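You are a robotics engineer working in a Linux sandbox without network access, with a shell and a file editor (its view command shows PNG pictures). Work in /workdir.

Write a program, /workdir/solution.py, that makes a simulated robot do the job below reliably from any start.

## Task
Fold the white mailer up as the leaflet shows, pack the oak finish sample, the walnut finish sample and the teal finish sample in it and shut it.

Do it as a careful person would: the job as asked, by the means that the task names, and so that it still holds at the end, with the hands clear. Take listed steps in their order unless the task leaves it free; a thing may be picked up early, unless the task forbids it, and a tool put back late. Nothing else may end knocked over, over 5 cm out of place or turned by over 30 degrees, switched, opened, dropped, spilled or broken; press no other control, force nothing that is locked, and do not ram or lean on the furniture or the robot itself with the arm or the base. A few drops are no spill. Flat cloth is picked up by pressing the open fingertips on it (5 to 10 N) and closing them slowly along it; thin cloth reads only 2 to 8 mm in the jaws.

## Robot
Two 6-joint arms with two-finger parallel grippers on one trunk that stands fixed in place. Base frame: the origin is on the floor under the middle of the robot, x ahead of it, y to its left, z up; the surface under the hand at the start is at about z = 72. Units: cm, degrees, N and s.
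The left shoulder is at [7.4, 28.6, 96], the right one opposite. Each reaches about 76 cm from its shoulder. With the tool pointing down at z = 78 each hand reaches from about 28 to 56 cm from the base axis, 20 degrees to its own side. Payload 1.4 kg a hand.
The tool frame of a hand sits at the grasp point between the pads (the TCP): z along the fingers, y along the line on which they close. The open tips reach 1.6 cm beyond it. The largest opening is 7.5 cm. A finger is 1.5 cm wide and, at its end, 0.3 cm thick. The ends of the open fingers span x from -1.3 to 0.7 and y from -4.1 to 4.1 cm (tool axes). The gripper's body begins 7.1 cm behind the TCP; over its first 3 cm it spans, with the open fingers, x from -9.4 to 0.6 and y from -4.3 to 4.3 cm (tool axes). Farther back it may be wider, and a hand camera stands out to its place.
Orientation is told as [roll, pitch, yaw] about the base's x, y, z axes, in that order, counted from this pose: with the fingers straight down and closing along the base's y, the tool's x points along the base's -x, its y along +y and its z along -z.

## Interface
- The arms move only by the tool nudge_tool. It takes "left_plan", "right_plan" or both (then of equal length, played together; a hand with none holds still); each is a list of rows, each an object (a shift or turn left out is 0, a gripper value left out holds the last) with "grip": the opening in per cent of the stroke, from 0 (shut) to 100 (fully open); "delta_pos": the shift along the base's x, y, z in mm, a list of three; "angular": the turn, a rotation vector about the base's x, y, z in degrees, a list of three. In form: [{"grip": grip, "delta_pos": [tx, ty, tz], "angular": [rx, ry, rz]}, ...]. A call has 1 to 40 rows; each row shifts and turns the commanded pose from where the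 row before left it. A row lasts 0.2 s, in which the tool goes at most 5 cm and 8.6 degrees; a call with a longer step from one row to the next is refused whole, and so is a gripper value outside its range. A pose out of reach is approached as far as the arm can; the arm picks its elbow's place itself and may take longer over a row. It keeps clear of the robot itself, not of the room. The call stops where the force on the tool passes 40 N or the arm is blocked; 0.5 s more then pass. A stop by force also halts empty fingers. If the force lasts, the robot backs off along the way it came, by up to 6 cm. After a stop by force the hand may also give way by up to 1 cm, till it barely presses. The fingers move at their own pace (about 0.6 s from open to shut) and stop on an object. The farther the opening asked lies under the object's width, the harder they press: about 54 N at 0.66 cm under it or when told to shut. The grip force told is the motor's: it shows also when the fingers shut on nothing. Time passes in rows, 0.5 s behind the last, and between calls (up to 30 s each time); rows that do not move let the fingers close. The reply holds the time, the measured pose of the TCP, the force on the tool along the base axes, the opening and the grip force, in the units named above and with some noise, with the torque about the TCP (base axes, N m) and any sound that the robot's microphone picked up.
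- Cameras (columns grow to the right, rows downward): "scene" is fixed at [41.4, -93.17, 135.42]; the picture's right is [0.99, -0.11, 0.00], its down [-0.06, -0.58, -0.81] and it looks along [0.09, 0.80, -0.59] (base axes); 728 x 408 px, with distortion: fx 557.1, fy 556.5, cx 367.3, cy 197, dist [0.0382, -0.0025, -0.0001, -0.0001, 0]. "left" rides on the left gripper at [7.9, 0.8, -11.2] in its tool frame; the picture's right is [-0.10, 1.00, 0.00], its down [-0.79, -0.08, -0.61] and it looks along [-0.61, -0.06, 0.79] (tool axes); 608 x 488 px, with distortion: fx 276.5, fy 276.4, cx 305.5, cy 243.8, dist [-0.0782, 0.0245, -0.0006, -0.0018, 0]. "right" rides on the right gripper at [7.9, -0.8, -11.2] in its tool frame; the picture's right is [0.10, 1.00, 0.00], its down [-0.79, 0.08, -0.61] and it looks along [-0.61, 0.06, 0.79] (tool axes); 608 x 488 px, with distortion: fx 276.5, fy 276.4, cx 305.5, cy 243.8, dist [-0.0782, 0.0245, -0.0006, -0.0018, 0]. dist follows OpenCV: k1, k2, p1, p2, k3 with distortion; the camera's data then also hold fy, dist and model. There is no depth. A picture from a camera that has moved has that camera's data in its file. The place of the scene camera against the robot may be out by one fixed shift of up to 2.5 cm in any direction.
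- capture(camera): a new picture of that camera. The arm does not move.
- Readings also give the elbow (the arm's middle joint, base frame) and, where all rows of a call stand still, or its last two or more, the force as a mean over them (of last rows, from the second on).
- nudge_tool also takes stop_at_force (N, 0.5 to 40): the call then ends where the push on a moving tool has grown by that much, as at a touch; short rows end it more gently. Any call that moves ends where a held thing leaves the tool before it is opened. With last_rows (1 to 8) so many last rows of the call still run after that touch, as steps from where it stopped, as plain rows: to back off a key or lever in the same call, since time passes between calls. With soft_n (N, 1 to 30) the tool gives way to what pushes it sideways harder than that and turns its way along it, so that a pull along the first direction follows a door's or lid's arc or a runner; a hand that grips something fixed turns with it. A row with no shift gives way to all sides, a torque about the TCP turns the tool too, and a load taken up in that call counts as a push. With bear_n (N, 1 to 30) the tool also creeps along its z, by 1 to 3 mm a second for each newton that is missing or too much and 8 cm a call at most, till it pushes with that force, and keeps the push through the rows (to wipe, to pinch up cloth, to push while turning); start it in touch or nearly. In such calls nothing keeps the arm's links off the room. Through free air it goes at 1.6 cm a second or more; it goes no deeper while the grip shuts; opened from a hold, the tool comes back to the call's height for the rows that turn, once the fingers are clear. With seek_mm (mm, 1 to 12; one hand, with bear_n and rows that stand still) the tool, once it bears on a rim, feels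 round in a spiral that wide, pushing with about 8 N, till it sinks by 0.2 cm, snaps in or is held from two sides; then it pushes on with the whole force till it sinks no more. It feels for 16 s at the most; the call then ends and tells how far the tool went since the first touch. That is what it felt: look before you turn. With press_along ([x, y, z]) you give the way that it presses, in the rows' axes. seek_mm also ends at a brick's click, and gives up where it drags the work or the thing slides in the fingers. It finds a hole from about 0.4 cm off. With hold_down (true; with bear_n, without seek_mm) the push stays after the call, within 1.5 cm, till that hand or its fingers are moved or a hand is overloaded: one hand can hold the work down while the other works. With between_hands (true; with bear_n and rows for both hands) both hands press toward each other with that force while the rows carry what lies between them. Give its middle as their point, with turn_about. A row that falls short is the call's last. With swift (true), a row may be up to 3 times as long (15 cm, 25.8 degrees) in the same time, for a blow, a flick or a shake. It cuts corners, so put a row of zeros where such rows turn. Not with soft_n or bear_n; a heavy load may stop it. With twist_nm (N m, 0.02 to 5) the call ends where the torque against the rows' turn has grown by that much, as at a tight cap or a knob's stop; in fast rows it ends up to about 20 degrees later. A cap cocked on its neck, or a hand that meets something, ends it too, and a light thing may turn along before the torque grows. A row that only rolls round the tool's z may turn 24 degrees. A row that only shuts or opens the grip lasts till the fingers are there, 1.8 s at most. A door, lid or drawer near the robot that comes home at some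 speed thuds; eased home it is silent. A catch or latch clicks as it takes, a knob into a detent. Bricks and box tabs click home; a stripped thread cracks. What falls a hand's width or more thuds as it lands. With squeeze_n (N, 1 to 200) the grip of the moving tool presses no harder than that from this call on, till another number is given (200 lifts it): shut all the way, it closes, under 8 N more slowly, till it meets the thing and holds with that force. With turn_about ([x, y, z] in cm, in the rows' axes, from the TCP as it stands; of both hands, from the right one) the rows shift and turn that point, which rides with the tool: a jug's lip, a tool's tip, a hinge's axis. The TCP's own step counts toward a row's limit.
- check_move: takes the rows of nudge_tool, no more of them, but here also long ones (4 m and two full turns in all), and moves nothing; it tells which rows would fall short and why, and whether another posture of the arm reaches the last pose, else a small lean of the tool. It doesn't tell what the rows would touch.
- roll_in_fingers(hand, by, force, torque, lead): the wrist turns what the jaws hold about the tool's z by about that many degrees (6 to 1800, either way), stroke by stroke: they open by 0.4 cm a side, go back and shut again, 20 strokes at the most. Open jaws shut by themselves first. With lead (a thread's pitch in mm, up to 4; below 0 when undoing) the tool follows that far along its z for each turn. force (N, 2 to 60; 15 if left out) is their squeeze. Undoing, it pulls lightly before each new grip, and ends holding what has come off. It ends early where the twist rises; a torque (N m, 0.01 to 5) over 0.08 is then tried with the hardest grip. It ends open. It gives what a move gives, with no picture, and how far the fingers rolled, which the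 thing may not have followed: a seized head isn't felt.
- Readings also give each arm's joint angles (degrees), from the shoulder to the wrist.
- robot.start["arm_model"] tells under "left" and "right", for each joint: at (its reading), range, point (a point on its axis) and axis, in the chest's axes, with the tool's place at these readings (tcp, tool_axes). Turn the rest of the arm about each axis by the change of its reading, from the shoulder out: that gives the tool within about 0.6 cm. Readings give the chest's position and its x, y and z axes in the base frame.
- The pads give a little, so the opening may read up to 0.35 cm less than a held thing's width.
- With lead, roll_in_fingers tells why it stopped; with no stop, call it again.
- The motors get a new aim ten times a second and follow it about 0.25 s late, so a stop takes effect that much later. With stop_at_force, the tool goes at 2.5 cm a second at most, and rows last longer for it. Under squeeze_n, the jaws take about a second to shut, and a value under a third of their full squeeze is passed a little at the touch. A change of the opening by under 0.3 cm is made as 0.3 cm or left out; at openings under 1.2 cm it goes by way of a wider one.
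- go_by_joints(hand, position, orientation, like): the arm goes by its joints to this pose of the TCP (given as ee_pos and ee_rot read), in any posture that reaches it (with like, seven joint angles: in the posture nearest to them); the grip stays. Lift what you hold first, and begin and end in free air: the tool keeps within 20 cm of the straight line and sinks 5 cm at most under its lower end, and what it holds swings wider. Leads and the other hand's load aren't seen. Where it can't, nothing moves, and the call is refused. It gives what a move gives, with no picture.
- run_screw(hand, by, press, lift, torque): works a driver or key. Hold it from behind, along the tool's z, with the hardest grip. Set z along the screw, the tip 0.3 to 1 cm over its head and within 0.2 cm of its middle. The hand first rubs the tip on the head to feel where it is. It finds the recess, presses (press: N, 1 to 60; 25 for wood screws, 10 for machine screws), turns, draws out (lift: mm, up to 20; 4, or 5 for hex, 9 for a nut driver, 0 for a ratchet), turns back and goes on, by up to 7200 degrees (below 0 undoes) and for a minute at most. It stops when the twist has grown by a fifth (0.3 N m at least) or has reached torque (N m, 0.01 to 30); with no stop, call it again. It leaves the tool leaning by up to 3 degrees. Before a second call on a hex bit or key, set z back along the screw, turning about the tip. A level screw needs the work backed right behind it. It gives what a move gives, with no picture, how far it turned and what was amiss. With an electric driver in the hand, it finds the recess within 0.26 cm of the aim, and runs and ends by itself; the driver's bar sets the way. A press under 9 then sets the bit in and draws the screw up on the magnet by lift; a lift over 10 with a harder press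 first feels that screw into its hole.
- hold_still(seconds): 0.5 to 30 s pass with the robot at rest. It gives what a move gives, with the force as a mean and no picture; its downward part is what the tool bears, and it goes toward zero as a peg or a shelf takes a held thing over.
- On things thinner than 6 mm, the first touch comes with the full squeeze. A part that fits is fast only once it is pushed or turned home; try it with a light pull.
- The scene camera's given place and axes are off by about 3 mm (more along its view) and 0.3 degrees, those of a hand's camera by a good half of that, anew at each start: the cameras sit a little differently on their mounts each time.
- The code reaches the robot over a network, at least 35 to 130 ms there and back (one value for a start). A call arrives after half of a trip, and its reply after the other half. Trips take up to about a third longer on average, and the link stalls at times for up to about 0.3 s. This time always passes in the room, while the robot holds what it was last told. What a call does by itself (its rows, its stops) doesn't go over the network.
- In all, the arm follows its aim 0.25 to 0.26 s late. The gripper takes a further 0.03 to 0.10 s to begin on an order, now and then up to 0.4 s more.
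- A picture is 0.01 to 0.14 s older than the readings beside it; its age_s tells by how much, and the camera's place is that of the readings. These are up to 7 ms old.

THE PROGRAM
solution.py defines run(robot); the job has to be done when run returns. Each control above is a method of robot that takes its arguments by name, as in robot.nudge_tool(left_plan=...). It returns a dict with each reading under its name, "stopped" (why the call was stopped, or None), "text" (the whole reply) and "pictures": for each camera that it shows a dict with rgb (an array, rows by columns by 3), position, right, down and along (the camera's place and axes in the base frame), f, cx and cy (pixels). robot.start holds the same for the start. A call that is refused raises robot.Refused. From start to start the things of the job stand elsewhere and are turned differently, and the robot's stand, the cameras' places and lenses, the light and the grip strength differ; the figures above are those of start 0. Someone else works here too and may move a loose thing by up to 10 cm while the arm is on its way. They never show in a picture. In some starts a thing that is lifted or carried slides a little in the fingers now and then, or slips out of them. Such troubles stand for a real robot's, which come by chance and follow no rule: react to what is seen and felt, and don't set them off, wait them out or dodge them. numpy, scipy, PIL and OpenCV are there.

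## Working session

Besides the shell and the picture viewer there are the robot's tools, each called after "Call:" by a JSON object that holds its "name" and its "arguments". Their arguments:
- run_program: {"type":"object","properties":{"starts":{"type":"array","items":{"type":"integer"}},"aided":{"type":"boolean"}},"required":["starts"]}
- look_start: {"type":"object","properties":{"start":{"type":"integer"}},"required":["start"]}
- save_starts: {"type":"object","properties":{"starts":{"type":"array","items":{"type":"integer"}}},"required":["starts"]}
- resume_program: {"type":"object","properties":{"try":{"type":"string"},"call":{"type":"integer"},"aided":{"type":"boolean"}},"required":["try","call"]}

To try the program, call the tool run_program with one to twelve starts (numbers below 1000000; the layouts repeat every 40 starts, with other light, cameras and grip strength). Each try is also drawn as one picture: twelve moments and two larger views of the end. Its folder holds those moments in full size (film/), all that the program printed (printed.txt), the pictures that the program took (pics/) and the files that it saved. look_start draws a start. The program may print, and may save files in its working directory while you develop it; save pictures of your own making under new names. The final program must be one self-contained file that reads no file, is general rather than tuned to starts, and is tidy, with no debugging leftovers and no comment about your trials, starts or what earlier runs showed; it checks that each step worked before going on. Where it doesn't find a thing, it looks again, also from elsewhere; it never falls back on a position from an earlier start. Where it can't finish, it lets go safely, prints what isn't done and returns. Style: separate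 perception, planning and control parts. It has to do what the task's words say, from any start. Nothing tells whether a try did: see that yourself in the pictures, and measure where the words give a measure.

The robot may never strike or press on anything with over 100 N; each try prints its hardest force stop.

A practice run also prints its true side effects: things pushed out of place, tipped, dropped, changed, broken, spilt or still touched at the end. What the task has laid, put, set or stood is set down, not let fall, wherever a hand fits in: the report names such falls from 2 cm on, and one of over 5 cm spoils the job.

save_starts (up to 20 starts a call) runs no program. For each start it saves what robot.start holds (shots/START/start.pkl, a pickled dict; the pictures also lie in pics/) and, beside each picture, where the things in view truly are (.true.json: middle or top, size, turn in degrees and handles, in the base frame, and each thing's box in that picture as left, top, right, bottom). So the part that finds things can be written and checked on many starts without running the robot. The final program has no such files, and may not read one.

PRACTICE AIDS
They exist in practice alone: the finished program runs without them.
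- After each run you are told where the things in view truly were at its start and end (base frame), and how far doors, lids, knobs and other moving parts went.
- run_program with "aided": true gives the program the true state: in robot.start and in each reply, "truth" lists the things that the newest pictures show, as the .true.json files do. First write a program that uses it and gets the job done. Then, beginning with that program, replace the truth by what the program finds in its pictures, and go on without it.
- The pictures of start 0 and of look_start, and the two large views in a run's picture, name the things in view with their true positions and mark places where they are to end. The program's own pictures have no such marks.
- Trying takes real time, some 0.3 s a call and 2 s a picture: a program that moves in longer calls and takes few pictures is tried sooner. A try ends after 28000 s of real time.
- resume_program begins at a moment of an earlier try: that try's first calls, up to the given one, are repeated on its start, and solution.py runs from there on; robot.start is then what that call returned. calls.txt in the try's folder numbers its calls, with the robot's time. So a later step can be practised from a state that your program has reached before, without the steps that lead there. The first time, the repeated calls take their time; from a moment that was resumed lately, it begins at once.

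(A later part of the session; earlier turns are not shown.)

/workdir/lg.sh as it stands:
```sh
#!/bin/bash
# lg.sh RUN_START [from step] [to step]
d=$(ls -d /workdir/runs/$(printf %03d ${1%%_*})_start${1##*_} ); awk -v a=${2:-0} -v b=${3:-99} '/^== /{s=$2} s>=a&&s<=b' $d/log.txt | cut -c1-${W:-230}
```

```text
truly, at the end (base frame, cm): white mailer middle [40.7, 7.9, 72.1], turned -87.0 degrees; oak finish sample middle [41.0, 6.8, 73.1], turned -177.0 degrees; walnut finish sample middle [40.9, 7.0, 74.7], turned -177.0 degrees; white mailer right lid wing middle [40.9, -0.7, 79.8], turned to 93.4 degrees (shut 90.0, open 0.0); white mailer tuck flap middle [34.4, 7.5, 84.3], turned to 45.4 degrees (shut 90.0, open 0.0); white mailer left lid wing middle [39.8, 16.5, 79.8], turned to 90.3 degrees (shut 90.0, open 0.0); white mailer right wall top middle [41.3, -1.6, 78.7], turned to 82.9 degrees (shut 90.0, open 0.0); white mailer left wall top middle [40.2, 17.4, 78.7], turned to 84.7 degrees (shut 90.0, open 0.0); white mailer lid middle [41.7, 7.9, 81.7], turned to 54.5 degrees (shut 90.0, open 0.0); white mailer right outer wall middle [41.3, -2.0, 75.4], turned to 89.6 degrees (shut 90.0, open 0.0); white mailer right inner wall middle [41.3, -1.2, 75.5], turned to 96.4 degrees (shut 90.0, open 0.0); white mailer left outer wall middle [40.1, 17.7, 75.4], turned to 89.6 degrees (shut 90.0, open 0.0); white mailer left inner wall middle [40.2, 17.0, 75.5], turned to 94.6 degrees (shut 90.0, open 0.0); white mailer front wall middle [35.2, 7.5, 75.4], turned to 91.0 degrees (shut 90.0, open 0.0); sample board middle [40.4, -17.9, 72.7], turned -98.0 degrees; white mailer back wall middle [46.3, 8.2, 75.4], turned to 91.2 degrees (shut 90.0, open 0.0)
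truly, parts that move: white mailer right inner wall turns from 90 (shut) to 0 (open) degrees: 0 at the start, 0 to 107.5 on the way, 96.4 at the end; white mailer right front ear turns from 90 (shut) to 0 (open) degrees: -0 at the start, -2.7 to 149.9 on the way, 89.5 at the end; white mailer right wall top turns from 90 (shut) to 0 (open) degrees: 0 at the start, 0 to 98.1 on the way, 82.9 at the end; white mailer front wall turns from 90 (shut) to 0 (open) degrees: 0 at the start, -0.1 to 135.9 on the way, 91 at the end; white mailer right outer wall turns from 90 (shut) to 0 (open) degrees: -0 at the start, -0.2 to 90.4 on the way, 89.6 at the end; white mailer right back ear turns from 90 (shut) to 0 (open) degrees: 0 at the start, -52.3 to 149.8 on the way, 89.5 at the end; white mailer back wall turns from 90 (shut) to 0 (open) degrees: -0 at the start, -0 to 154.4 on the way, 91.2 at the end; white mailer left front ear turns from 90 (shut) to 0 (open) degrees: -0 at the start, -2.7 to 150.2 on the way, 89.5 at the end
Stopped, as the lid stands at 55 degrees. Not done: shut the lid.

start 45: the program ran to its end; ended at 875 s after 444 calls; force stops 0; side effects: none; picture: runs/089_start45/film.png
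truly, at the start (base frame, cm): white mailer middle [37.1, 11.4, 72.1], turned -61.0 degrees; oak finish sample middle [30.3, -22.5, 74.2], turned -78.0 degrees; white mailer inside top [37.4, 11.6, 72.3], turned -61.0 degrees; walnut finish sample middle [39.1, -20.7, 74.2], turned -78.0 degrees; teal finish sample middle [48.0, -18.9, 74.2], turned -78.0 degrees; white mailer front wall middle [29.3, 7.0, 72.1], turned to 0.0 degrees (shut 90.0, open 0.0); white mailer left front ear middle [23.6, 17.6, 72.1], turned to -0.0 degrees (shut 90.0, open 0.0); white mailer left outer wall middle [30.7, 22.8, 72.1], turned to -0.0 degrees (shut 90.0, open 0.0); white mailer back wall middle [44.8, 15.8, 72.1], turned to -0.0 degrees (shut 90.0, open 0.0); white mailer right front ear middle [35.3, -3.4, 72.1], turned to -0.0 degrees (shut 90.0, open 0.0); white mailer left wall top middle [28.9, 25.9, 72.1], turned to 0.0 degrees (shut 90.0, open 0.0); white mailer right outer wall middle [43.5, 0.0, 72.1], turned to -0.0 degrees (shut 90.0, open 0.0); white mailer left back ear middle [38.8, 26.1, 72.1], turned to 0.0 degrees (shut 90.0, open 0.0); sample board middle [39.1, -20.7, 72.7], turned -78.0 degrees; white mailer left inner wall middle [27.2, 29.0, 72.1], turned to 0.0 degrees (shut 90.0, open 0.0); white mailer right wall top middle [45.3, -3.2, 72.1], turned to 0.0 degrees (shut 90.0, open 0.0)
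truly, at the end (base frame, cm): white mailer middle [42.1, 7.2, 72.1], turned -89.0 degrees; oak finish sample middle [42.4, 6.0, 73.1], turned -178.0 degrees; walnut finish sample middle [42.9, 6.3, 74.7], turned -178.0 degrees; teal finish sample middle [42.6, 6.5, 76.3], turned -178.0 degrees; white mailer tuck flap middle [35.6, 7.0, 84.3], turned to 44.6 degrees (shut 90.0, open 0.0); white mailer left lid wing middle [41.5, 15.8, 79.7], turned to 92.0 degrees (shut 90.0, open 0.0); white mailer right lid wing middle [41.9, -1.3, 79.8], turned to 95.5 degrees (shut 90.0, open 0.0); white mailer left wall top middle [41.8, 16.7, 78.7], turned to 80.4 degrees (shut 90.0, open 0.0); white mailer right wall top middle [42.3, -2.3, 78.7], turned to 83.0 degrees (shut 90.0, open 0.0); white mailer lid middle [43.0, 7.2, 81.7], turned to 54.8 degrees (shut 90.0, open 0.0); white mailer left inner wall middle [41.8, 16.3, 75.6], turned to 98.9 degrees (shut 90.0, open 0.0); white mailer left outer wall middle [41.8, 17.0, 75.4], turned to 89.7 degrees (shut 90.0, open 0.0); white mailer right outer wall middle [42.3, -2.7, 75.4], turned to 89.6 degrees (shut 90.0, open 0.0); white mailer right inner wall middle [42.3, -2.0, 75.5], turned to 96.3 degrees (shut 90.0, open 0.0); white mailer front wall middle [36.5, 7.0, 75.4], turned to 91.0 degrees (shut 90.0, open 0.0); white mailer back wall middle [47.6, 7.3, 75.4], turned to 91.2 degrees (shut 90.0, open 0.0)
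truly, parts that move: white mailer front wall turns from 90 (shut) to 0 (open) degrees: 0 at the start, 0 to 138.2 on the way, 91 at the end; white mailer left front ear turns from 90 (shut) to 0 (open) degrees: -0 at the start, -6.6 to 150.8 on the way, 89.5 at the end; white mailer left outer wall turns from 90 (shut) to 0 (open) degrees: -0 at the start, -0.2 to 90.4 on the way, 89.7 at the end; white mailer back wall turns from 90 (shut) to 0 (open) degrees: -0 at the start, -0 to 150.4 on the way, 91.2 at the end; white mailer right front ear turns from 90 (shut) to 0 (open) degrees: -0 at the start, -6.6 to 149.4 on the way, 89.5 at the end; white mailer left wall top turns from 90 (shut) to 0 (open) degrees: 0 at the start, 0 to 98.4 on the way, 80.4 at the end; white mailer right outer wall turns from 90 (shut) to 0 (open) degrees: -0 at the start, -0.2 to 90.4 on the way, 89.6 at the end; white mailer left back ear turns from 90 (shut) to 0 (open) degrees: 0 at the start, -36.9 to 151.9 on the way, 89.5 at the end
Stopped, as the lid stands at 55 degrees. Not done: shut the lid.

start 53: the program ran to its end; ended at 334 s after 160 calls; force stops 0; side effects: none; picture: runs/089_start53/film.png
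truly, at the start (base frame, cm): white mailer middle [39.5, 10.1, 72.1], turned -109.0 degrees; oak finish sample middle [33.3, -23.6, 74.2], turned -79.0 degrees; white mailer inside top [39.9, 10.0, 72.3], turned -109.0 degrees; walnut finish sample middle [42.2, -21.9, 74.2], turned -79.0 degrees; teal finish sample middle [51.0, -20.2, 74.2], turned -79.0 degrees; white mailer front wall middle [31.1, 13.0, 72.1], turned to 0.0 degrees (shut 90.0, open 0.0); white mailer right front ear middle [27.3, 1.7, 72.1], turned to -0.0 degrees (shut 90.0, open 0.0); sample board middle [42.2, -21.9, 72.7], turned -79.0 degrees; white mailer right outer wall middle [35.2, -2.2, 72.1], turned to -0.0 degrees (shut 90.0, open 0.0); white mailer right inner wall middle [32.8, -9.0, 72.1], turned to 0.0 degrees (shut 90.0, open 0.0); white mailer right wall top middle [34.0, -5.6, 72.1], turned to 0.0 degrees (shut 90.0, open 0.0); white mailer back wall middle [47.9, 7.2, 72.1], turned to -0.0 degrees (shut 90.0, open 0.0); white mailer right back ear middle [43.8, -4.1, 72.1], turned to 0.0 degrees (shut 90.0, open 0.0); white mailer left front ear middle [35.2, 24.3, 72.1], turned to -0.0 degrees (shut 90.0, open 0.0); white mailer left outer wall middle [43.9, 22.5, 72.1], turned to -0.0 degrees (shut 90.0, open 0.0); white mailer left back ear middle [51.8, 18.5, 72.1], turned to 0.0 degrees (shut 90.0, open 0.0)
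truly, at the end (base frame, cm): white mailer middle [40.5, 13.2, 72.1], turned -15.0 degrees; oak finish sample middle [33.3, -23.6, 74.2], turned -79.0 degrees; white mailer inside top [40.6, 13.6, 72.3], turned -15.0 degrees; walnut finish sample middle [42.2, -21.9, 74.2], turned -79.0 degrees; teal finish sample middle [51.0, -20.2, 74.2], turned -79.0 degrees; white mailer left front ear middle [26.7, 7.8, 72.2], turned to 0.0 degrees (shut 90.0, open 0.0); white mailer right front ear middle [49.9, 1.6, 72.2], turned to 0.0 degrees (shut 90.0, open 0.0); white mailer left lid wing middle [32.7, 27.0, 82.7], turned to 0.1 degrees (shut 90.0, open 0.0); white mailer right lid wing middle [54.2, 21.3, 82.7], turned to 0.1 degrees (shut 90.0, open 0.0); white mailer left outer wall middle [27.9, 16.6, 72.2], turned to 0.1 degrees (shut 90.0, open 0.0); white mailer right outer wall middle [53.2, 9.8, 72.2], turned to 0.0 degrees (shut 90.0, open 0.0); white mailer left wall top middle [24.4, 17.5, 72.2], turned to 0.0 degrees (shut 90.0, open 0.0); white mailer right wall top middle [56.7, 8.9, 72.2], turned to 0.0 degrees (shut 90.0, open 0.0); white mailer left back ear middle [30.8, 23.2, 74.9], turned to 0.1 degrees (shut 90.0, open 0.0); white mailer left inner wall middle [21.0, 18.4, 72.2], turned to -0.0 degrees (shut 90.0, open 0.0); white mailer right back ear middle [54.0, 17.0, 74.9], turned to 0.1 degrees (shut 90.0, open 0.0)
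truly, parts that move: white mailer front wall turns from 90 (shut) to 0 (open) degrees: 0 at the start, -0.2 to 8 on the way, 0.3 at the end; white mailer right front ear turns from 90 (shut) to 0 (open) degrees: -0 at the start, -0 to -0 on the way, 0 at the end; white mailer right outer wall turns from 90 (shut) to 0 (open) degrees: -0 at the start, -0.3 to 0.4 on the way, 0 at the end; white mailer right inner wall turns from 90 (shut) to 0 (open) degrees: 0 at the start, 0 to 0 on the way, -0 at the end; white mailer right wall top turns from 90 (shut) to 0 (open) degrees: 0 at the start, 0 to 0 on the way, 0 at the end; white mailer back wall turns from 90 (shut) to 0 (open) degrees: -0 at the start, -0 to 129.4 on the way, 61.7 at the end; white mailer right back ear turns from 90 (shut) to 0 (open) degrees: 0 at the start, 0 to 0.1 on the way, 0.1 at the end; white mailer left front ear turns from 90 (shut) to 0 (open) degrees: -0 at the start, -0 to -0 on the way, 0 at the end
Stopped, as the front wall stands at -1 degrees. Not done: fold the front and the back wall, lock the right wall, lock the left wall, fold the left wing, pack the oak sample, pack the walnut sample, pack the teal sample, fold the right wing and the tuck flap, shut the lid.

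start 41: the program ran to its end; ended at 748 s after 414 calls; force stops 0; side effects: none; picture: runs/089_start41/film.png
truly, at the start (base frame, cm): white mailer middle [46.6, 10.1, 72.1], turned -83.0 degrees; oak finish sample middle [41.8, -26.6, 74.2], turned -85.0 degrees; white mailer inside top [47.0, 10.1, 72.3], turned -83.0 degrees; walnut finish sample middle [50.8, -25.8, 74.2], turned -85.0 degrees; teal finish sample middle [59.8, -25.0, 74.2], turned -85.0 degrees; white shop rag middle [20.0, -67.0, 90.3], its own corners [[12.8, -74.1, 90.1], [13.4, -74.2, 90.3], [13.5, -73.9, 90.4], [13.1, -73.4, 90.6]], 27% lying open; lipping strip middle [45.0, -70.0, 90.9], turned 90.0 degrees; white mailer front wall middle [37.8, 8.9, 72.1], turned to 0.0 degrees (shut 90.0, open 0.0); white mailer left front ear middle [36.4, 20.9, 72.1], turned to -0.0 degrees (shut 90.0, open 0.0); white mailer right front ear middle [39.4, -3.0, 72.1], turned to -0.0 degrees (shut 90.0, open 0.0); white mailer left outer wall middle [44.9, 23.0, 72.1], turned to -0.0 degrees (shut 90.0, open 0.0); white mailer right outer wall middle [48.2, -2.9, 72.1], turned to -0.0 degrees (shut 90.0, open 0.0); white mailer left wall top middle [44.5, 26.6, 72.1], turned to 0.0 degrees (shut 90.0, open 0.0); white mailer right wall top middle [48.7, -6.5, 72.1], turned to 0.0 degrees (shut 90.0, open 0.0); white mailer back wall middle [55.4, 11.2, 72.1], turned to -0.0 degrees (shut 90.0, open 0.0); white mailer left inner wall middle [44.0, 30.1, 72.1], turned to 0.0 degrees (shut 90.0, open 0.0)
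truly, at the end (base frame, cm): white mailer middle [43.8, 8.6, 72.1], turned -93.0 degrees; oak finish sample middle [44.3, 7.5, 73.1], turned 178.0 degrees; walnut finish sample middle [44.2, 7.6, 74.7], turned 178.0 degrees; teal finish sample middle [44.1, 7.5, 76.3], turned 178.0 degrees; white mailer tuck flap middle [38.8, 8.8, 85.7], turned to 58.3 degrees (shut 90.0, open 0.0); white mailer right lid wing middle [43.4, 0.1, 80.9], turned to 95.1 degrees (shut 90.0, open 0.0); white mailer left lid wing middle [44.2, 17.3, 80.9], turned to 88.8 degrees (shut 90.0, open 0.0); white mailer right wall top middle [43.4, -0.9, 78.7], turned to 84.2 degrees (shut 90.0, open 0.0); white mailer left wall top middle [44.3, 18.1, 78.7], turned to 80.4 degrees (shut 90.0, open 0.0); white mailer lid middle [45.5, 8.5, 82.5], turned to 44.3 degrees (shut 90.0, open 0.0); white mailer right outer wall middle [43.4, -1.2, 75.4], turned to 89.6 degrees (shut 90.0, open 0.0); white mailer right inner wall middle [43.4, -0.5, 75.5], turned to 95.2 degrees (shut 90.0, open 0.0); white mailer left inner wall middle [44.3, 17.7, 75.6], turned to 98.9 degrees (shut 90.0, open 0.0); white mailer left outer wall middle [44.3, 18.5, 75.4], turned to 89.6 degrees (shut 90.0, open 0.0); white mailer front wall middle [38.2, 8.9, 75.4], turned to 89.5 degrees (shut 90.0, open 0.0); white mailer left back ear middle [52.3, 18.6, 75.3], turned to -70.0 degrees (shut 90.0, open 0.0)
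truly, parts that move: white mailer front wall turns from 90 (shut) to 0 (open) degrees: 0 at the start, 0 to 136.7 on the way, 89.5 at the end; white mailer left front ear turns from 90 (shut) to 0 (open) degrees: -0 at the start, -4 to 150.5 on the way, 89.5 at the end; white mailer right front ear turns from 90 (shut) to 0 (open) degrees: -0 at the start, -4 to 149.9 on the way, 89.5 at the end; white mailer left outer wall turns from 90 (shut) to 0 (open) degrees: -0 at the start, -0 to 90 on the way, 89.6 at the end; white mailer right outer wall turns from 90 (shut) to 0 (open) degrees: -0 at the start, -0.2 to 90.4 on the way, 89.6 at the end; white mailer left wall top turns from 90 (shut) to 0 (open) degrees: 0 at the start, 0 to 97.5 on the way, 80.4 at the end; white mailer right wall top turns from 90 (shut) to 0 (open) degrees: 0 at the start, 0 to 98.2 on the way, 84.2 at the end; white mailer back wall turns from 90 (shut) to 0 (open) degrees: -0 at the start, -0 to 155.3 on the way, 90.6 at the end
The mailer is folded, packed and shut.

start 52: the program ran to its end; ended at 729 s after 380 calls; force stops 0; side effects: none; picture: runs/089_start52/film.png
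truly, at the start (base frame, cm): white mailer middle [43.7, 15.6, 72.1], turned -92.0 degrees; oak finish sample middle [38.0, -17.5, 74.2], turned -83.0 degrees; white mailer inside top [44.1, 15.6, 72.3], turned -92.0 degrees; walnut finish sample middle [46.9, -16.5, 74.2], turned -83.0 degrees; teal finish sample middle [55.8, -15.5, 74.2], turned -83.0 degrees; white mailer front wall middle [34.8, 16.0, 72.1], turned to 0.0 degrees (shut 90.0, open 0.0); white mailer right inner wall middle [42.9, -4.6, 72.1], turned to 0.0 degrees (shut 90.0, open 0.0); white mailer right front ear middle [34.4, 4.0, 72.1], turned to -0.0 degrees (shut 90.0, open 0.0); sample board middle [46.9, -16.5, 72.7], turned -83.0 degrees; white mailer right wall top middle [43.0, -1.0, 72.1], turned to 0.0 degrees (shut 90.0, open 0.0); white mailer left front ear middle [35.4, 28.0, 72.1], turned to -0.0 degrees (shut 90.0, open 0.0); white mailer right outer wall middle [43.1, 2.5, 72.1], turned to -0.0 degrees (shut 90.0, open 0.0); white mailer left outer wall middle [44.2, 28.7, 72.1], turned to -0.0 degrees (shut 90.0, open 0.0); white mailer back wall middle [52.6, 15.3, 72.1], turned to -0.0 degrees (shut 90.0, open 0.0); white mailer left wall top middle [44.4, 32.3, 72.1], turned to 0.0 degrees (shut 90.0, open 0.0); white mailer right back ear middle [51.9, 3.3, 72.1], turned to 0.0 degrees (shut 90.0, open 0.0)
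truly, at the end (base frame, cm): white mailer middle [41.5, 7.0, 72.1], turned -91.0 degrees; oak finish sample middle [42.0, 6.1, 73.1], turned 180.0 degrees; walnut finish sample middle [42.0, 5.9, 74.7], turned 179.0 degrees; teal finish sample middle [41.7, 5.8, 76.3], turned 179.0 degrees; white mailer tuck flap middle [36.2, 7.1, 85.5], turned to 55.7 degrees (shut 90.0, open 0.0); white mailer right lid wing middle [41.2, -1.6, 80.7], turned to 93.0 degrees (shut 90.0, open 0.0); white mailer left lid wing middle [41.6, 15.7, 80.7], turned to 88.5 degrees (shut 90.0, open 0.0); white mailer right wall top middle [41.3, -2.6, 78.7], turned to 80.6 degrees (shut 90.0, open 0.0); white mailer left wall top middle [41.7, 16.5, 78.7], turned to 80.3 degrees (shut 90.0, open 0.0); white mailer lid middle [43.0, 6.9, 82.4], turned to 46.0 degrees (shut 90.0, open 0.0); white mailer right inner wall middle [41.3, -2.2, 75.6], turned to 98.7 degrees (shut 90.0, open 0.0); white mailer right outer wall middle [41.2, -2.9, 75.4], turned to 89.6 degrees (shut 90.0, open 0.0); white mailer left inner wall middle [41.7, 16.1, 75.6], turned to 99.0 degrees (shut 90.0, open 0.0); white mailer left outer wall middle [41.7, 16.8, 75.4], turned to 89.6 degrees (shut 90.0, open 0.0); white mailer front wall middle [35.8, 7.1, 75.4], turned to 89.5 degrees (shut 90.0, open 0.0); white mailer left back ear middle [49.7, 17.1, 75.3], turned to -70.3 degrees (shut 90.0, open 0.0)
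truly, parts that move: white mailer front wall turns from 90 (shut) to 0 (open) degrees: 0 at the start, -0.1 to 134.1 on the way, 89.5 at the end; white mailer right inner wall turns from 90 (shut) to 0 (open) degrees: 0 at the start, 0 to 109 on the way, 98.7 at the end; white mailer right front ear turns from 90 (shut) to 0 (open) degrees: -0 at the start, -0 to 149.7 on the way, 89.5 at the end; white mailer right wall top turns from 90 (shut) to 0 (open) degrees: 0 at the start, 0 to 98.1 on the way, 80.6 at the end; white mailer left front ear turns from 90 (shut) to 0 (open) degrees: -0 at the start, -0 to 150.8 on the way, 89.5 at the end; white mailer right outer wall turns from 90 (shut) to 0 (open) degrees: -0 at the start, -0.2 to 90.4 on the way, 89.6 at the end; white mailer left outer wall turns from 90 (shut) to 0 (open) degrees: -0 at the start, -0 to 90 on the way, 89.6 at the end; white mailer back wall turns from 90 (shut) to 0 (open) degrees: -0 at the start, -0 to 155.6 on the way, 90.8 at the end
The mailer is folded, packed and shut.

start 65: the program ran to its end; ended at 799 s after 414 calls; force stops 0; side effects: none; picture: runs/089_start65/film.png
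truly, at the start (base frame, cm): white mailer middle [37.8, 5.6, 72.1], turned -103.0 degrees; oak finish sample middle [39.2, -34.4, 74.2], turned -70.0 degrees; white mailer inside top [38.2, 5.5, 72.3], turned -103.0 degrees; walnut finish sample middle [47.7, -31.3, 74.2], turned -70.0 degrees; teal finish sample middle [56.1, -28.2, 74.2], turned -70.0 degrees; white mailer right front ear middle [26.5, -4.1, 72.1], turned to -0.0 degrees (shut 90.0, open 0.0); sample board middle [47.7, -31.3, 72.7], turned -70.0 degrees; white mailer front wall middle [29.1, 7.6, 72.1], turned to 0.0 degrees (shut 90.0, open 0.0); white mailer right outer wall middle [34.8, -7.1, 72.1], turned to -0.0 degrees (shut 90.0, open 0.0); white mailer right inner wall middle [33.1, -14.1, 72.1], turned to 0.0 degrees (shut 90.0, open 0.0); white mailer right wall top middle [33.9, -10.6, 72.1], turned to 0.0 degrees (shut 90.0, open 0.0); white mailer right back ear middle [43.5, -8.1, 72.1], turned to 0.0 degrees (shut 90.0, open 0.0); white mailer left front ear middle [32.0, 19.3, 72.1], turned to -0.0 degrees (shut 90.0, open 0.0); white mailer back wall middle [46.5, 3.6, 72.1], turned to -0.0 degrees (shut 90.0, open 0.0); white mailer left outer wall middle [40.8, 18.4, 72.1], turned to -0.0 degrees (shut 90.0, open 0.0); white mailer right lid wing middle [52.4, -9.3, 72.1], turned to 0.0 degrees (shut 90.0, open 0.0)
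truly, at the end (base frame, cm): white mailer middle [41.9, 7.1, 72.1], turned -90.0 degrees; oak finish sample middle [42.0, 6.0, 73.1], turned 0.0 degrees; walnut finish sample middle [41.9, 6.3, 74.7], turned 0.0 degrees; white mailer left lid wing middle [41.5, 15.7, 79.7], turned to 91.6 degrees (shut 90.0, open 0.0); white mailer tuck flap middle [35.5, 7.1, 84.2], turned to 46.3 degrees (shut 90.0, open 0.0); white mailer right lid wing middle [41.4, -1.3, 79.8], turned to 95.8 degrees (shut 90.0, open 0.0); white mailer left wall top middle [41.9, 16.6, 78.7], turned to 85.3 degrees (shut 90.0, open 0.0); white mailer right wall top middle [41.8, -2.4, 78.7], turned to 80.6 degrees (shut 90.0, open 0.0); white mailer lid middle [42.8, 7.1, 81.7], turned to 54.7 degrees (shut 90.0, open 0.0); white mailer left outer wall middle [41.9, 17.0, 75.4], turned to 89.6 degrees (shut 90.0, open 0.0); white mailer left inner wall middle [41.9, 16.2, 75.5], turned to 94.0 degrees (shut 90.0, open 0.0); white mailer right inner wall middle [41.8, -2.0, 75.6], turned to 98.7 degrees (shut 90.0, open 0.0); white mailer right outer wall middle [41.8, -2.7, 75.4], turned to 89.7 degrees (shut 90.0, open 0.0); white mailer front wall middle [36.3, 7.1, 75.4], turned to 90.9 degrees (shut 90.0, open 0.0); white mailer back wall middle [47.4, 7.1, 75.4], turned to 91.2 degrees (shut 90.0, open 0.0); sample board middle [47.7, -31.3, 72.7], turned -70.0 degrees
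truly, parts that move: white mailer right front ear turns from 90 (shut) to 0 (open) degrees: -0 at the start, -0.9 to 150.9 on the way, 89.5 at the end; white mailer front wall turns from 90 (shut) to 0 (open) degrees: 0 at the start, -0.1 to 134.7 on the way, 90.9 at the end; white mailer right outer wall turns from 90 (shut) to 0 (open) degrees: -0 at the start, -0.2 to 90.4 on the way, 89.7 at the end; white mailer right inner wall turns from 90 (shut) to 0 (open) degrees: 0 at the start, 0 to 108.5 on the way, 98.7 at the end; white mailer right wall top turns from 90 (shut) to 0 (open) degrees: 0 at the start, 0 to 98.1 on the way, 80.6 at the end; white mailer right back ear turns from 90 (shut) to 0 (open) degrees: 0 at the start, -60.8 to 155.9 on the way, 89.5 at the end; white mailer left front ear turns from 90 (shut) to 0 (open) degrees: -0 at the start, -0.9 to 150.7 on the way, 89.5 at the end; white mailer back wall turns from 90 (shut) to 0 (open) degrees: -0 at the start, -0 to 156.9 on the way, 91.2 at the end

start 40: the program ran to its end; ended at 897 s after 433 calls; force stops 0; side effects: none; picture: runs/089_start40/film.png
truly, at the start (base frame, cm): white mailer middle [43.8, 0.4, 72.1], turned -23.0 degrees; oak finish sample middle [54.1, -32.9, 74.2], turned 66.0 degrees; white mailer inside top [43.9, 0.7, 72.3], turned -23.0 degrees; walnut finish sample middle [45.9, -29.3, 74.2], turned 66.0 degrees; teal finish sample middle [37.6, -25.7, 74.2], turned 66.0 degrees; sample board middle [45.9, -29.3, 72.7], turned 66.0 degrees; white mailer left wall top middle [28.5, 7.0, 72.1], turned to -0.0 degrees (shut 90.0, open 0.0); white mailer left inner wall middle [25.2, 8.4, 72.1], turned to -0.0 degrees (shut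 90.0, open 0.0); white mailer left outer wall middle [31.7, 5.6, 72.1], turned to -0.0 degrees (shut 90.0, open 0.0); white mailer left front ear middle [29.3, -2.9, 72.1], turned to -0.0 degrees (shut 90.0, open 0.0); white mailer left back ear middle [36.2, 13.2, 72.1], turned to 0.0 degrees (shut 90.0, open 0.0); white mailer front wall middle [40.2, -7.8, 72.1], turned to 0.0 degrees (shut 90.0, open 0.0); white mailer back wall middle [47.3, 8.5, 72.1], turned to -0.0 degrees (shut 90.0, open 0.0); white mailer left lid wing middle [40.6, 21.0, 72.1], turned to 0.0 degrees (shut 90.0, open 0.0); white mailer right front ear middle [51.3, -12.4, 72.1], turned to -0.0 degrees (shut 90.0, open 0.0); white mailer lid middle [50.8, 16.6, 72.1], turned to -0.0 degrees (shut 90.0, open 0.0)
truly, at the end (base frame, cm): white mailer middle [41.2, 8.0, 72.1], turned -88.0 degrees; oak finish sample middle [41.2, 7.1, 73.1], turned 3.0 degrees; walnut finish sample middle [41.3, 7.1, 74.7], turned 3.0 degrees; teal finish sample middle [41.5, 7.2, 76.3], turned 3.0 degrees; white mailer tuck flap middle [34.9, 7.8, 84.2], turned to 46.7 degrees (shut 90.0, open 0.0); white mailer left lid wing middle [40.5, 16.7, 79.8], turned to 89.7 degrees (shut 90.0, open 0.0); white mailer right lid wing middle [41.2, -0.5, 79.8], turned to 94.2 degrees (shut 90.0, open 0.0); white mailer right wall top middle [41.6, -1.5, 78.7], turned to 83.4 degrees (shut 90.0, open 0.0); white mailer left wall top middle [40.9, 17.6, 78.7], turned to 80.1 degrees (shut 90.0, open 0.0); white mailer lid middle [42.2, 8.1, 81.7], turned to 54.6 degrees (shut 90.0, open 0.0); white mailer right outer wall middle [41.6, -1.8, 75.4], turned to 89.6 degrees (shut 90.0, open 0.0); white mailer left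 inner wall middle [40.9, 17.2, 75.6], turned to 99.2 degrees (shut 90.0, open 0.0); white mailer right inner wall middle [41.6, -1.1, 75.5], turned to 96.0 degrees (shut 90.0, open 0.0); white mailer left outer wall middle [40.9, 17.9, 75.4], turned to 89.7 degrees (shut 90.0, open 0.0); white mailer front wall middle [35.7, 7.8, 75.4], turned to 91.0 degrees (shut 90.0, open 0.0); white mailer back wall middle [46.8, 8.3, 75.4], turned to 91.2 degrees (shut 90.0, open 0.0)
truly, parts that move: white mailer left wall top turns from 90 (shut) to 0 (open) degrees: -0 at the start, -0 to 98.9 on the way, 80.1 at the end; white mailer left inner wall turns from 90 (shut) to 0 (open) degrees: -0 at the start, -0 to 108.4 on the way, 99.2 at the end; white mailer left outer wall turns from 90 (shut) to 0 (open) degrees: -0 at the start, -0.3 to 90.4 on the way, 89.7 at the end; white mailer left front ear turns from 90 (shut) to 0 (open) degrees: -0 at the start, -2.2 to 153 on the way, 89.5 at the end; white mailer left back ear turns from 90 (shut) to 0 (open) degrees: 0 at the start, -52.1 to 149.4 on the way, 89.5 at the end; white mailer front wall turns from 90 (shut) to 0 (open) degrees: 0 at the start, -0.3 to 135.6 on the way, 91 at the end; white mailer back wall turns from 90 (shut) to 0 (open) degrees: -0 at the start, -0 to 154.3 on the way, 91.2 at the end; white mailer left lid wing turns from 90 (shut) to 0 (open) degrees: 0 at the start, 0 to 152.9 on the way, 89.7 at the end
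Stopped, as the lid stands at 55 degrees. Not done: shut the lid.
```

```bash
cd /workdir && W=190 ./lg.sh 89_43 26 27 | head -70
```

```text
== 26 crease_lid call 335
603#336 crease_li:1704 R[-7.9 -15.7 9.2]l55
605#337 let_go:1323 L[-1.8 9.3 5.1]l54 o0.9
607#338 let_go:1324 L[-1.8 9.3 5.1]l54 o3.0 lwt=88
608#339 let_go:1325 L[-5.6 8.9 9.5]l54 o3.0
612#340 crease_li:1710 L[7.2 -0.3 19.6]l52 R[-6.2 -1.1 3.9]l55
613#341 crease_li:1712 L[7.3 -0.2 16.8]l51 tuck=74
616#342 crease_li:1713 L[-0.6 -0.5 13.6]l54e[0.8 -0. 0.8] lid=46 tuck=58
618#343 crease_li:1714 R[-7.9 -15.8 8.8]l55 bw=91
621#344 crease_li:1715 L[-3.2 -0.1 7.8]l53 lid=85 tuck=56 B[-0.1 -0.1 0.6]
625#345 crease_li:1716 L[-7.1 12.1 19.2]l11 o7.5 lid=45
LOOK 43 left share 0.87 score 55 [41.8 7.3 -2.2] B[0.1 0. 0.6] lid 47/45 tuck 55/56 lwt 80/88
== 27 shut_lid call 346
630#347 shut_lid:1730 L[11.9 -2.6 1.8]l22 o4.5
633#348 shut_lid:1731 L[10.8 -2.6 0.8]l23e[0.7 -0.1 0.8] o4.5
635#349 guide_tuc:1752 R[-7.4 -1.4 14.7]l55
639#350 guide_tuc:1753 R[-4.6 -0.1 11.]l57e[-0.7 1.4 1.] lid=67 tuck=58
640#351 guide_tuc:1758 R[-4.6 0.1 10.9]l57e[-0.8 1.6 0.9]
641#352 guide_tuc:1758 R[-4.5 0.3 11.1]l58e[-0.6 1.8 1.2]
642#353 guide_tuc:1758 R[-4.4 0.7 11.1]l59e[-0.3 2.2 2.3]
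643#354 guide_tuc:1758 R[-4.5 1. 10.9]l61e[-0.1 2.5 2.7]
644#355 guide_tuc:1758 R[-4.7 1.2 10.4]l61e[-0.1 2.7 2.8] lid=70
645#356 guide_tuc:1758 R[-5.1 0.6 8.9]l59e[-0.4 2.1 1.7] lid=78
648#357 guide_tuc:1760 R[-8. -2.5 12.]l56 lid=52
650#358 shut_lid:1735 R[-4.3 -2. 13.6]l33e[-1.7 -0.5 0.4] lid=48 tuck=62 right hand out of reach, approached as far as the arm can: row 5 (row 5: the arm would meet the other arm; short by 1
!! TROUBLE a pose was out of reach
== 27 RECOVER call 358
652#359 let_go:1323 L[10.8 -2.4 0.7]l23 o4.5
653#360 let_go:1324 L[11.6 -2.4 1.1]l23e[0.8 0.1 0.4] o6.5
654#361 let_go:1325 L[10.6 -0.6 6.5]l22 o6.5
657#362 withdraw:1032 L[-5.1 9.9 27.1]l22 o6.5
660#363 withdraw:1034 L[-7.2 12. 19.2]l11 o7.5
661#364 let_go:1323 R[-4.1 -1.7 13.7]l33
662#365 let_go:1324 R[-3.9 -1.2 14.1]l35e[0.4 0.6 0.4] o3.0 lid=52 tuck=61
664#366 let_go:1325 R[-5. -4.3 19.]l33e[0.5 0. -0.3] o3.0 lid=47 tuck=58
665#367 withdraw:1032 R[-4.5 -10.1 19.3]l34e[0.5 -0.1 0.3] o3.0
669#368 withdraw:1034 R[-6.5 -12. 19.1]l10 o7.5
LOOK 44 left share 0.92 score 56 [41.9 7.2 -1.] B[0.1 -0. -0.] lid 48/47 tuck 59/58 lwt 80/88
LOOK 45 right share 0.96 score 47 [41.9 7.2 -1.2] B[0.1 0. 0.2] lid 48/47 tuck 59/58 lwt 80/88
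== 26 crease_lid call 370
679#371 crease_li:1704 R[-7.8 -16. 9.]l55
== 27 shut_lid call 371
683#372 shut_lid:1730 L[11.6 -2.6 1.6]l22 o4.5
686#373 shut_lid:1731 L[10.6 -2.5 0.7]l22e[0.5 -0. 0.7] o4.5
689#374 guide_tuc:1752 R[-7.7 -1.7 14.5]l55
692#375 guide_tuc:1753 R[-4.7 0. 10.9]l58e[-0.9 1.5 1.1] lid=68
694#376 guide_tuc:1758 R[-4.7 0.1 10.9]l58e[-0.8 1.6 1.]
694#377 guide_tuc:1758 R[-4.6 0.2 10.9]l58e[-0.8 1.7 1.1]
696#378 guide_tuc:1758 R[-4.6 0.6 10.9]l59e[-0.4 2.1 2.]
696#379 guide_tuc:1758 R[-4.7 1. 10.9]l61e[-0.3 2.5 2.7]
697#380 guide_tuc:1758 R[-4.7 1.2 10.8]l61e[-0.1 2.7 3.1]
698#381 guide_tuc:1758 R[-4.8 1.3 10.5]l62e[-0.1 2.8 3.2] lid=70
701#382 guide_tuc:1760 R[-7.8 -2.8 12.]l55 lid=52
703#383 shut_lid:1735 R[-4.3 -2.3 13.1]l30e[-1.6 -0.8 -0.] lid=50 tuck=75 right hand out of reach, approached as far as the arm can: row 5 (row 5: the arm would meet the other arm; short by 
!! TROUBLE a pose was out of reach
== 27 RECOVER call 383
705#384 let_go:1323 L[10.8 -2.4 0.8]l22 o4.5 tuck=68 B[0.3 0.2 0.8]
706#385 let_go:1324 L[11.9 -2.6 1.2]l23e[1.2 0. 0.5] o6.5 fw=90
708#386 let_go:1325 L[10.4 -0.6 6.3]l22e[-0.2 0.1 -0.5] o6.5 tuck=67
710#387 withdraw:1032 L[-4.9 9.9 26.9]l22 o6.5 tuck=64
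713#388 withdraw:1034 L[-7.1 12. 19.1]l11 o7.5
714#389 let_go:1323 R[-3.2 -1.4 13.6]l32e[0.7 0.4 0.1] tuck=62 B[1. 0.4 0.2]
716#390 let_go:1324 R[-3. -1.1 13.9]l33e[0.9 0.7 0.5] o3.0 lid=53
717#391 let_go:1325 R[-3.9 -3.6 19.]l32e[1.1 0.6 -0.2] o3.0 lid=47 tuck=58
718#392 withdraw:1032 R[-3.7 -9.2 18.7]l34e[1.3 0.8 -0.3] o3.0
723#393 withdraw:1034 R[-5.6 -11.6 19.2]l9e[1.4 0.4 0.2] o7.5
LOOK 46 left share 0.73 score 71 [42.6 7.4 -0.7] B[0.2 -0. 0.3] lid 91/47 tuck 90/58 lwt 80/88
LOOK 47 right share 0.96 score 54 [42.7 7.3 -0.7] B[0.1 0.1 0.3] lid 48/47 tuck 59/58 lwt 80/88
== 26 crease_lid call 395
731#396 crease_li:1704 R[-7.5 -15.7 9.1]l55e[0.5 0.3 0.1]
```

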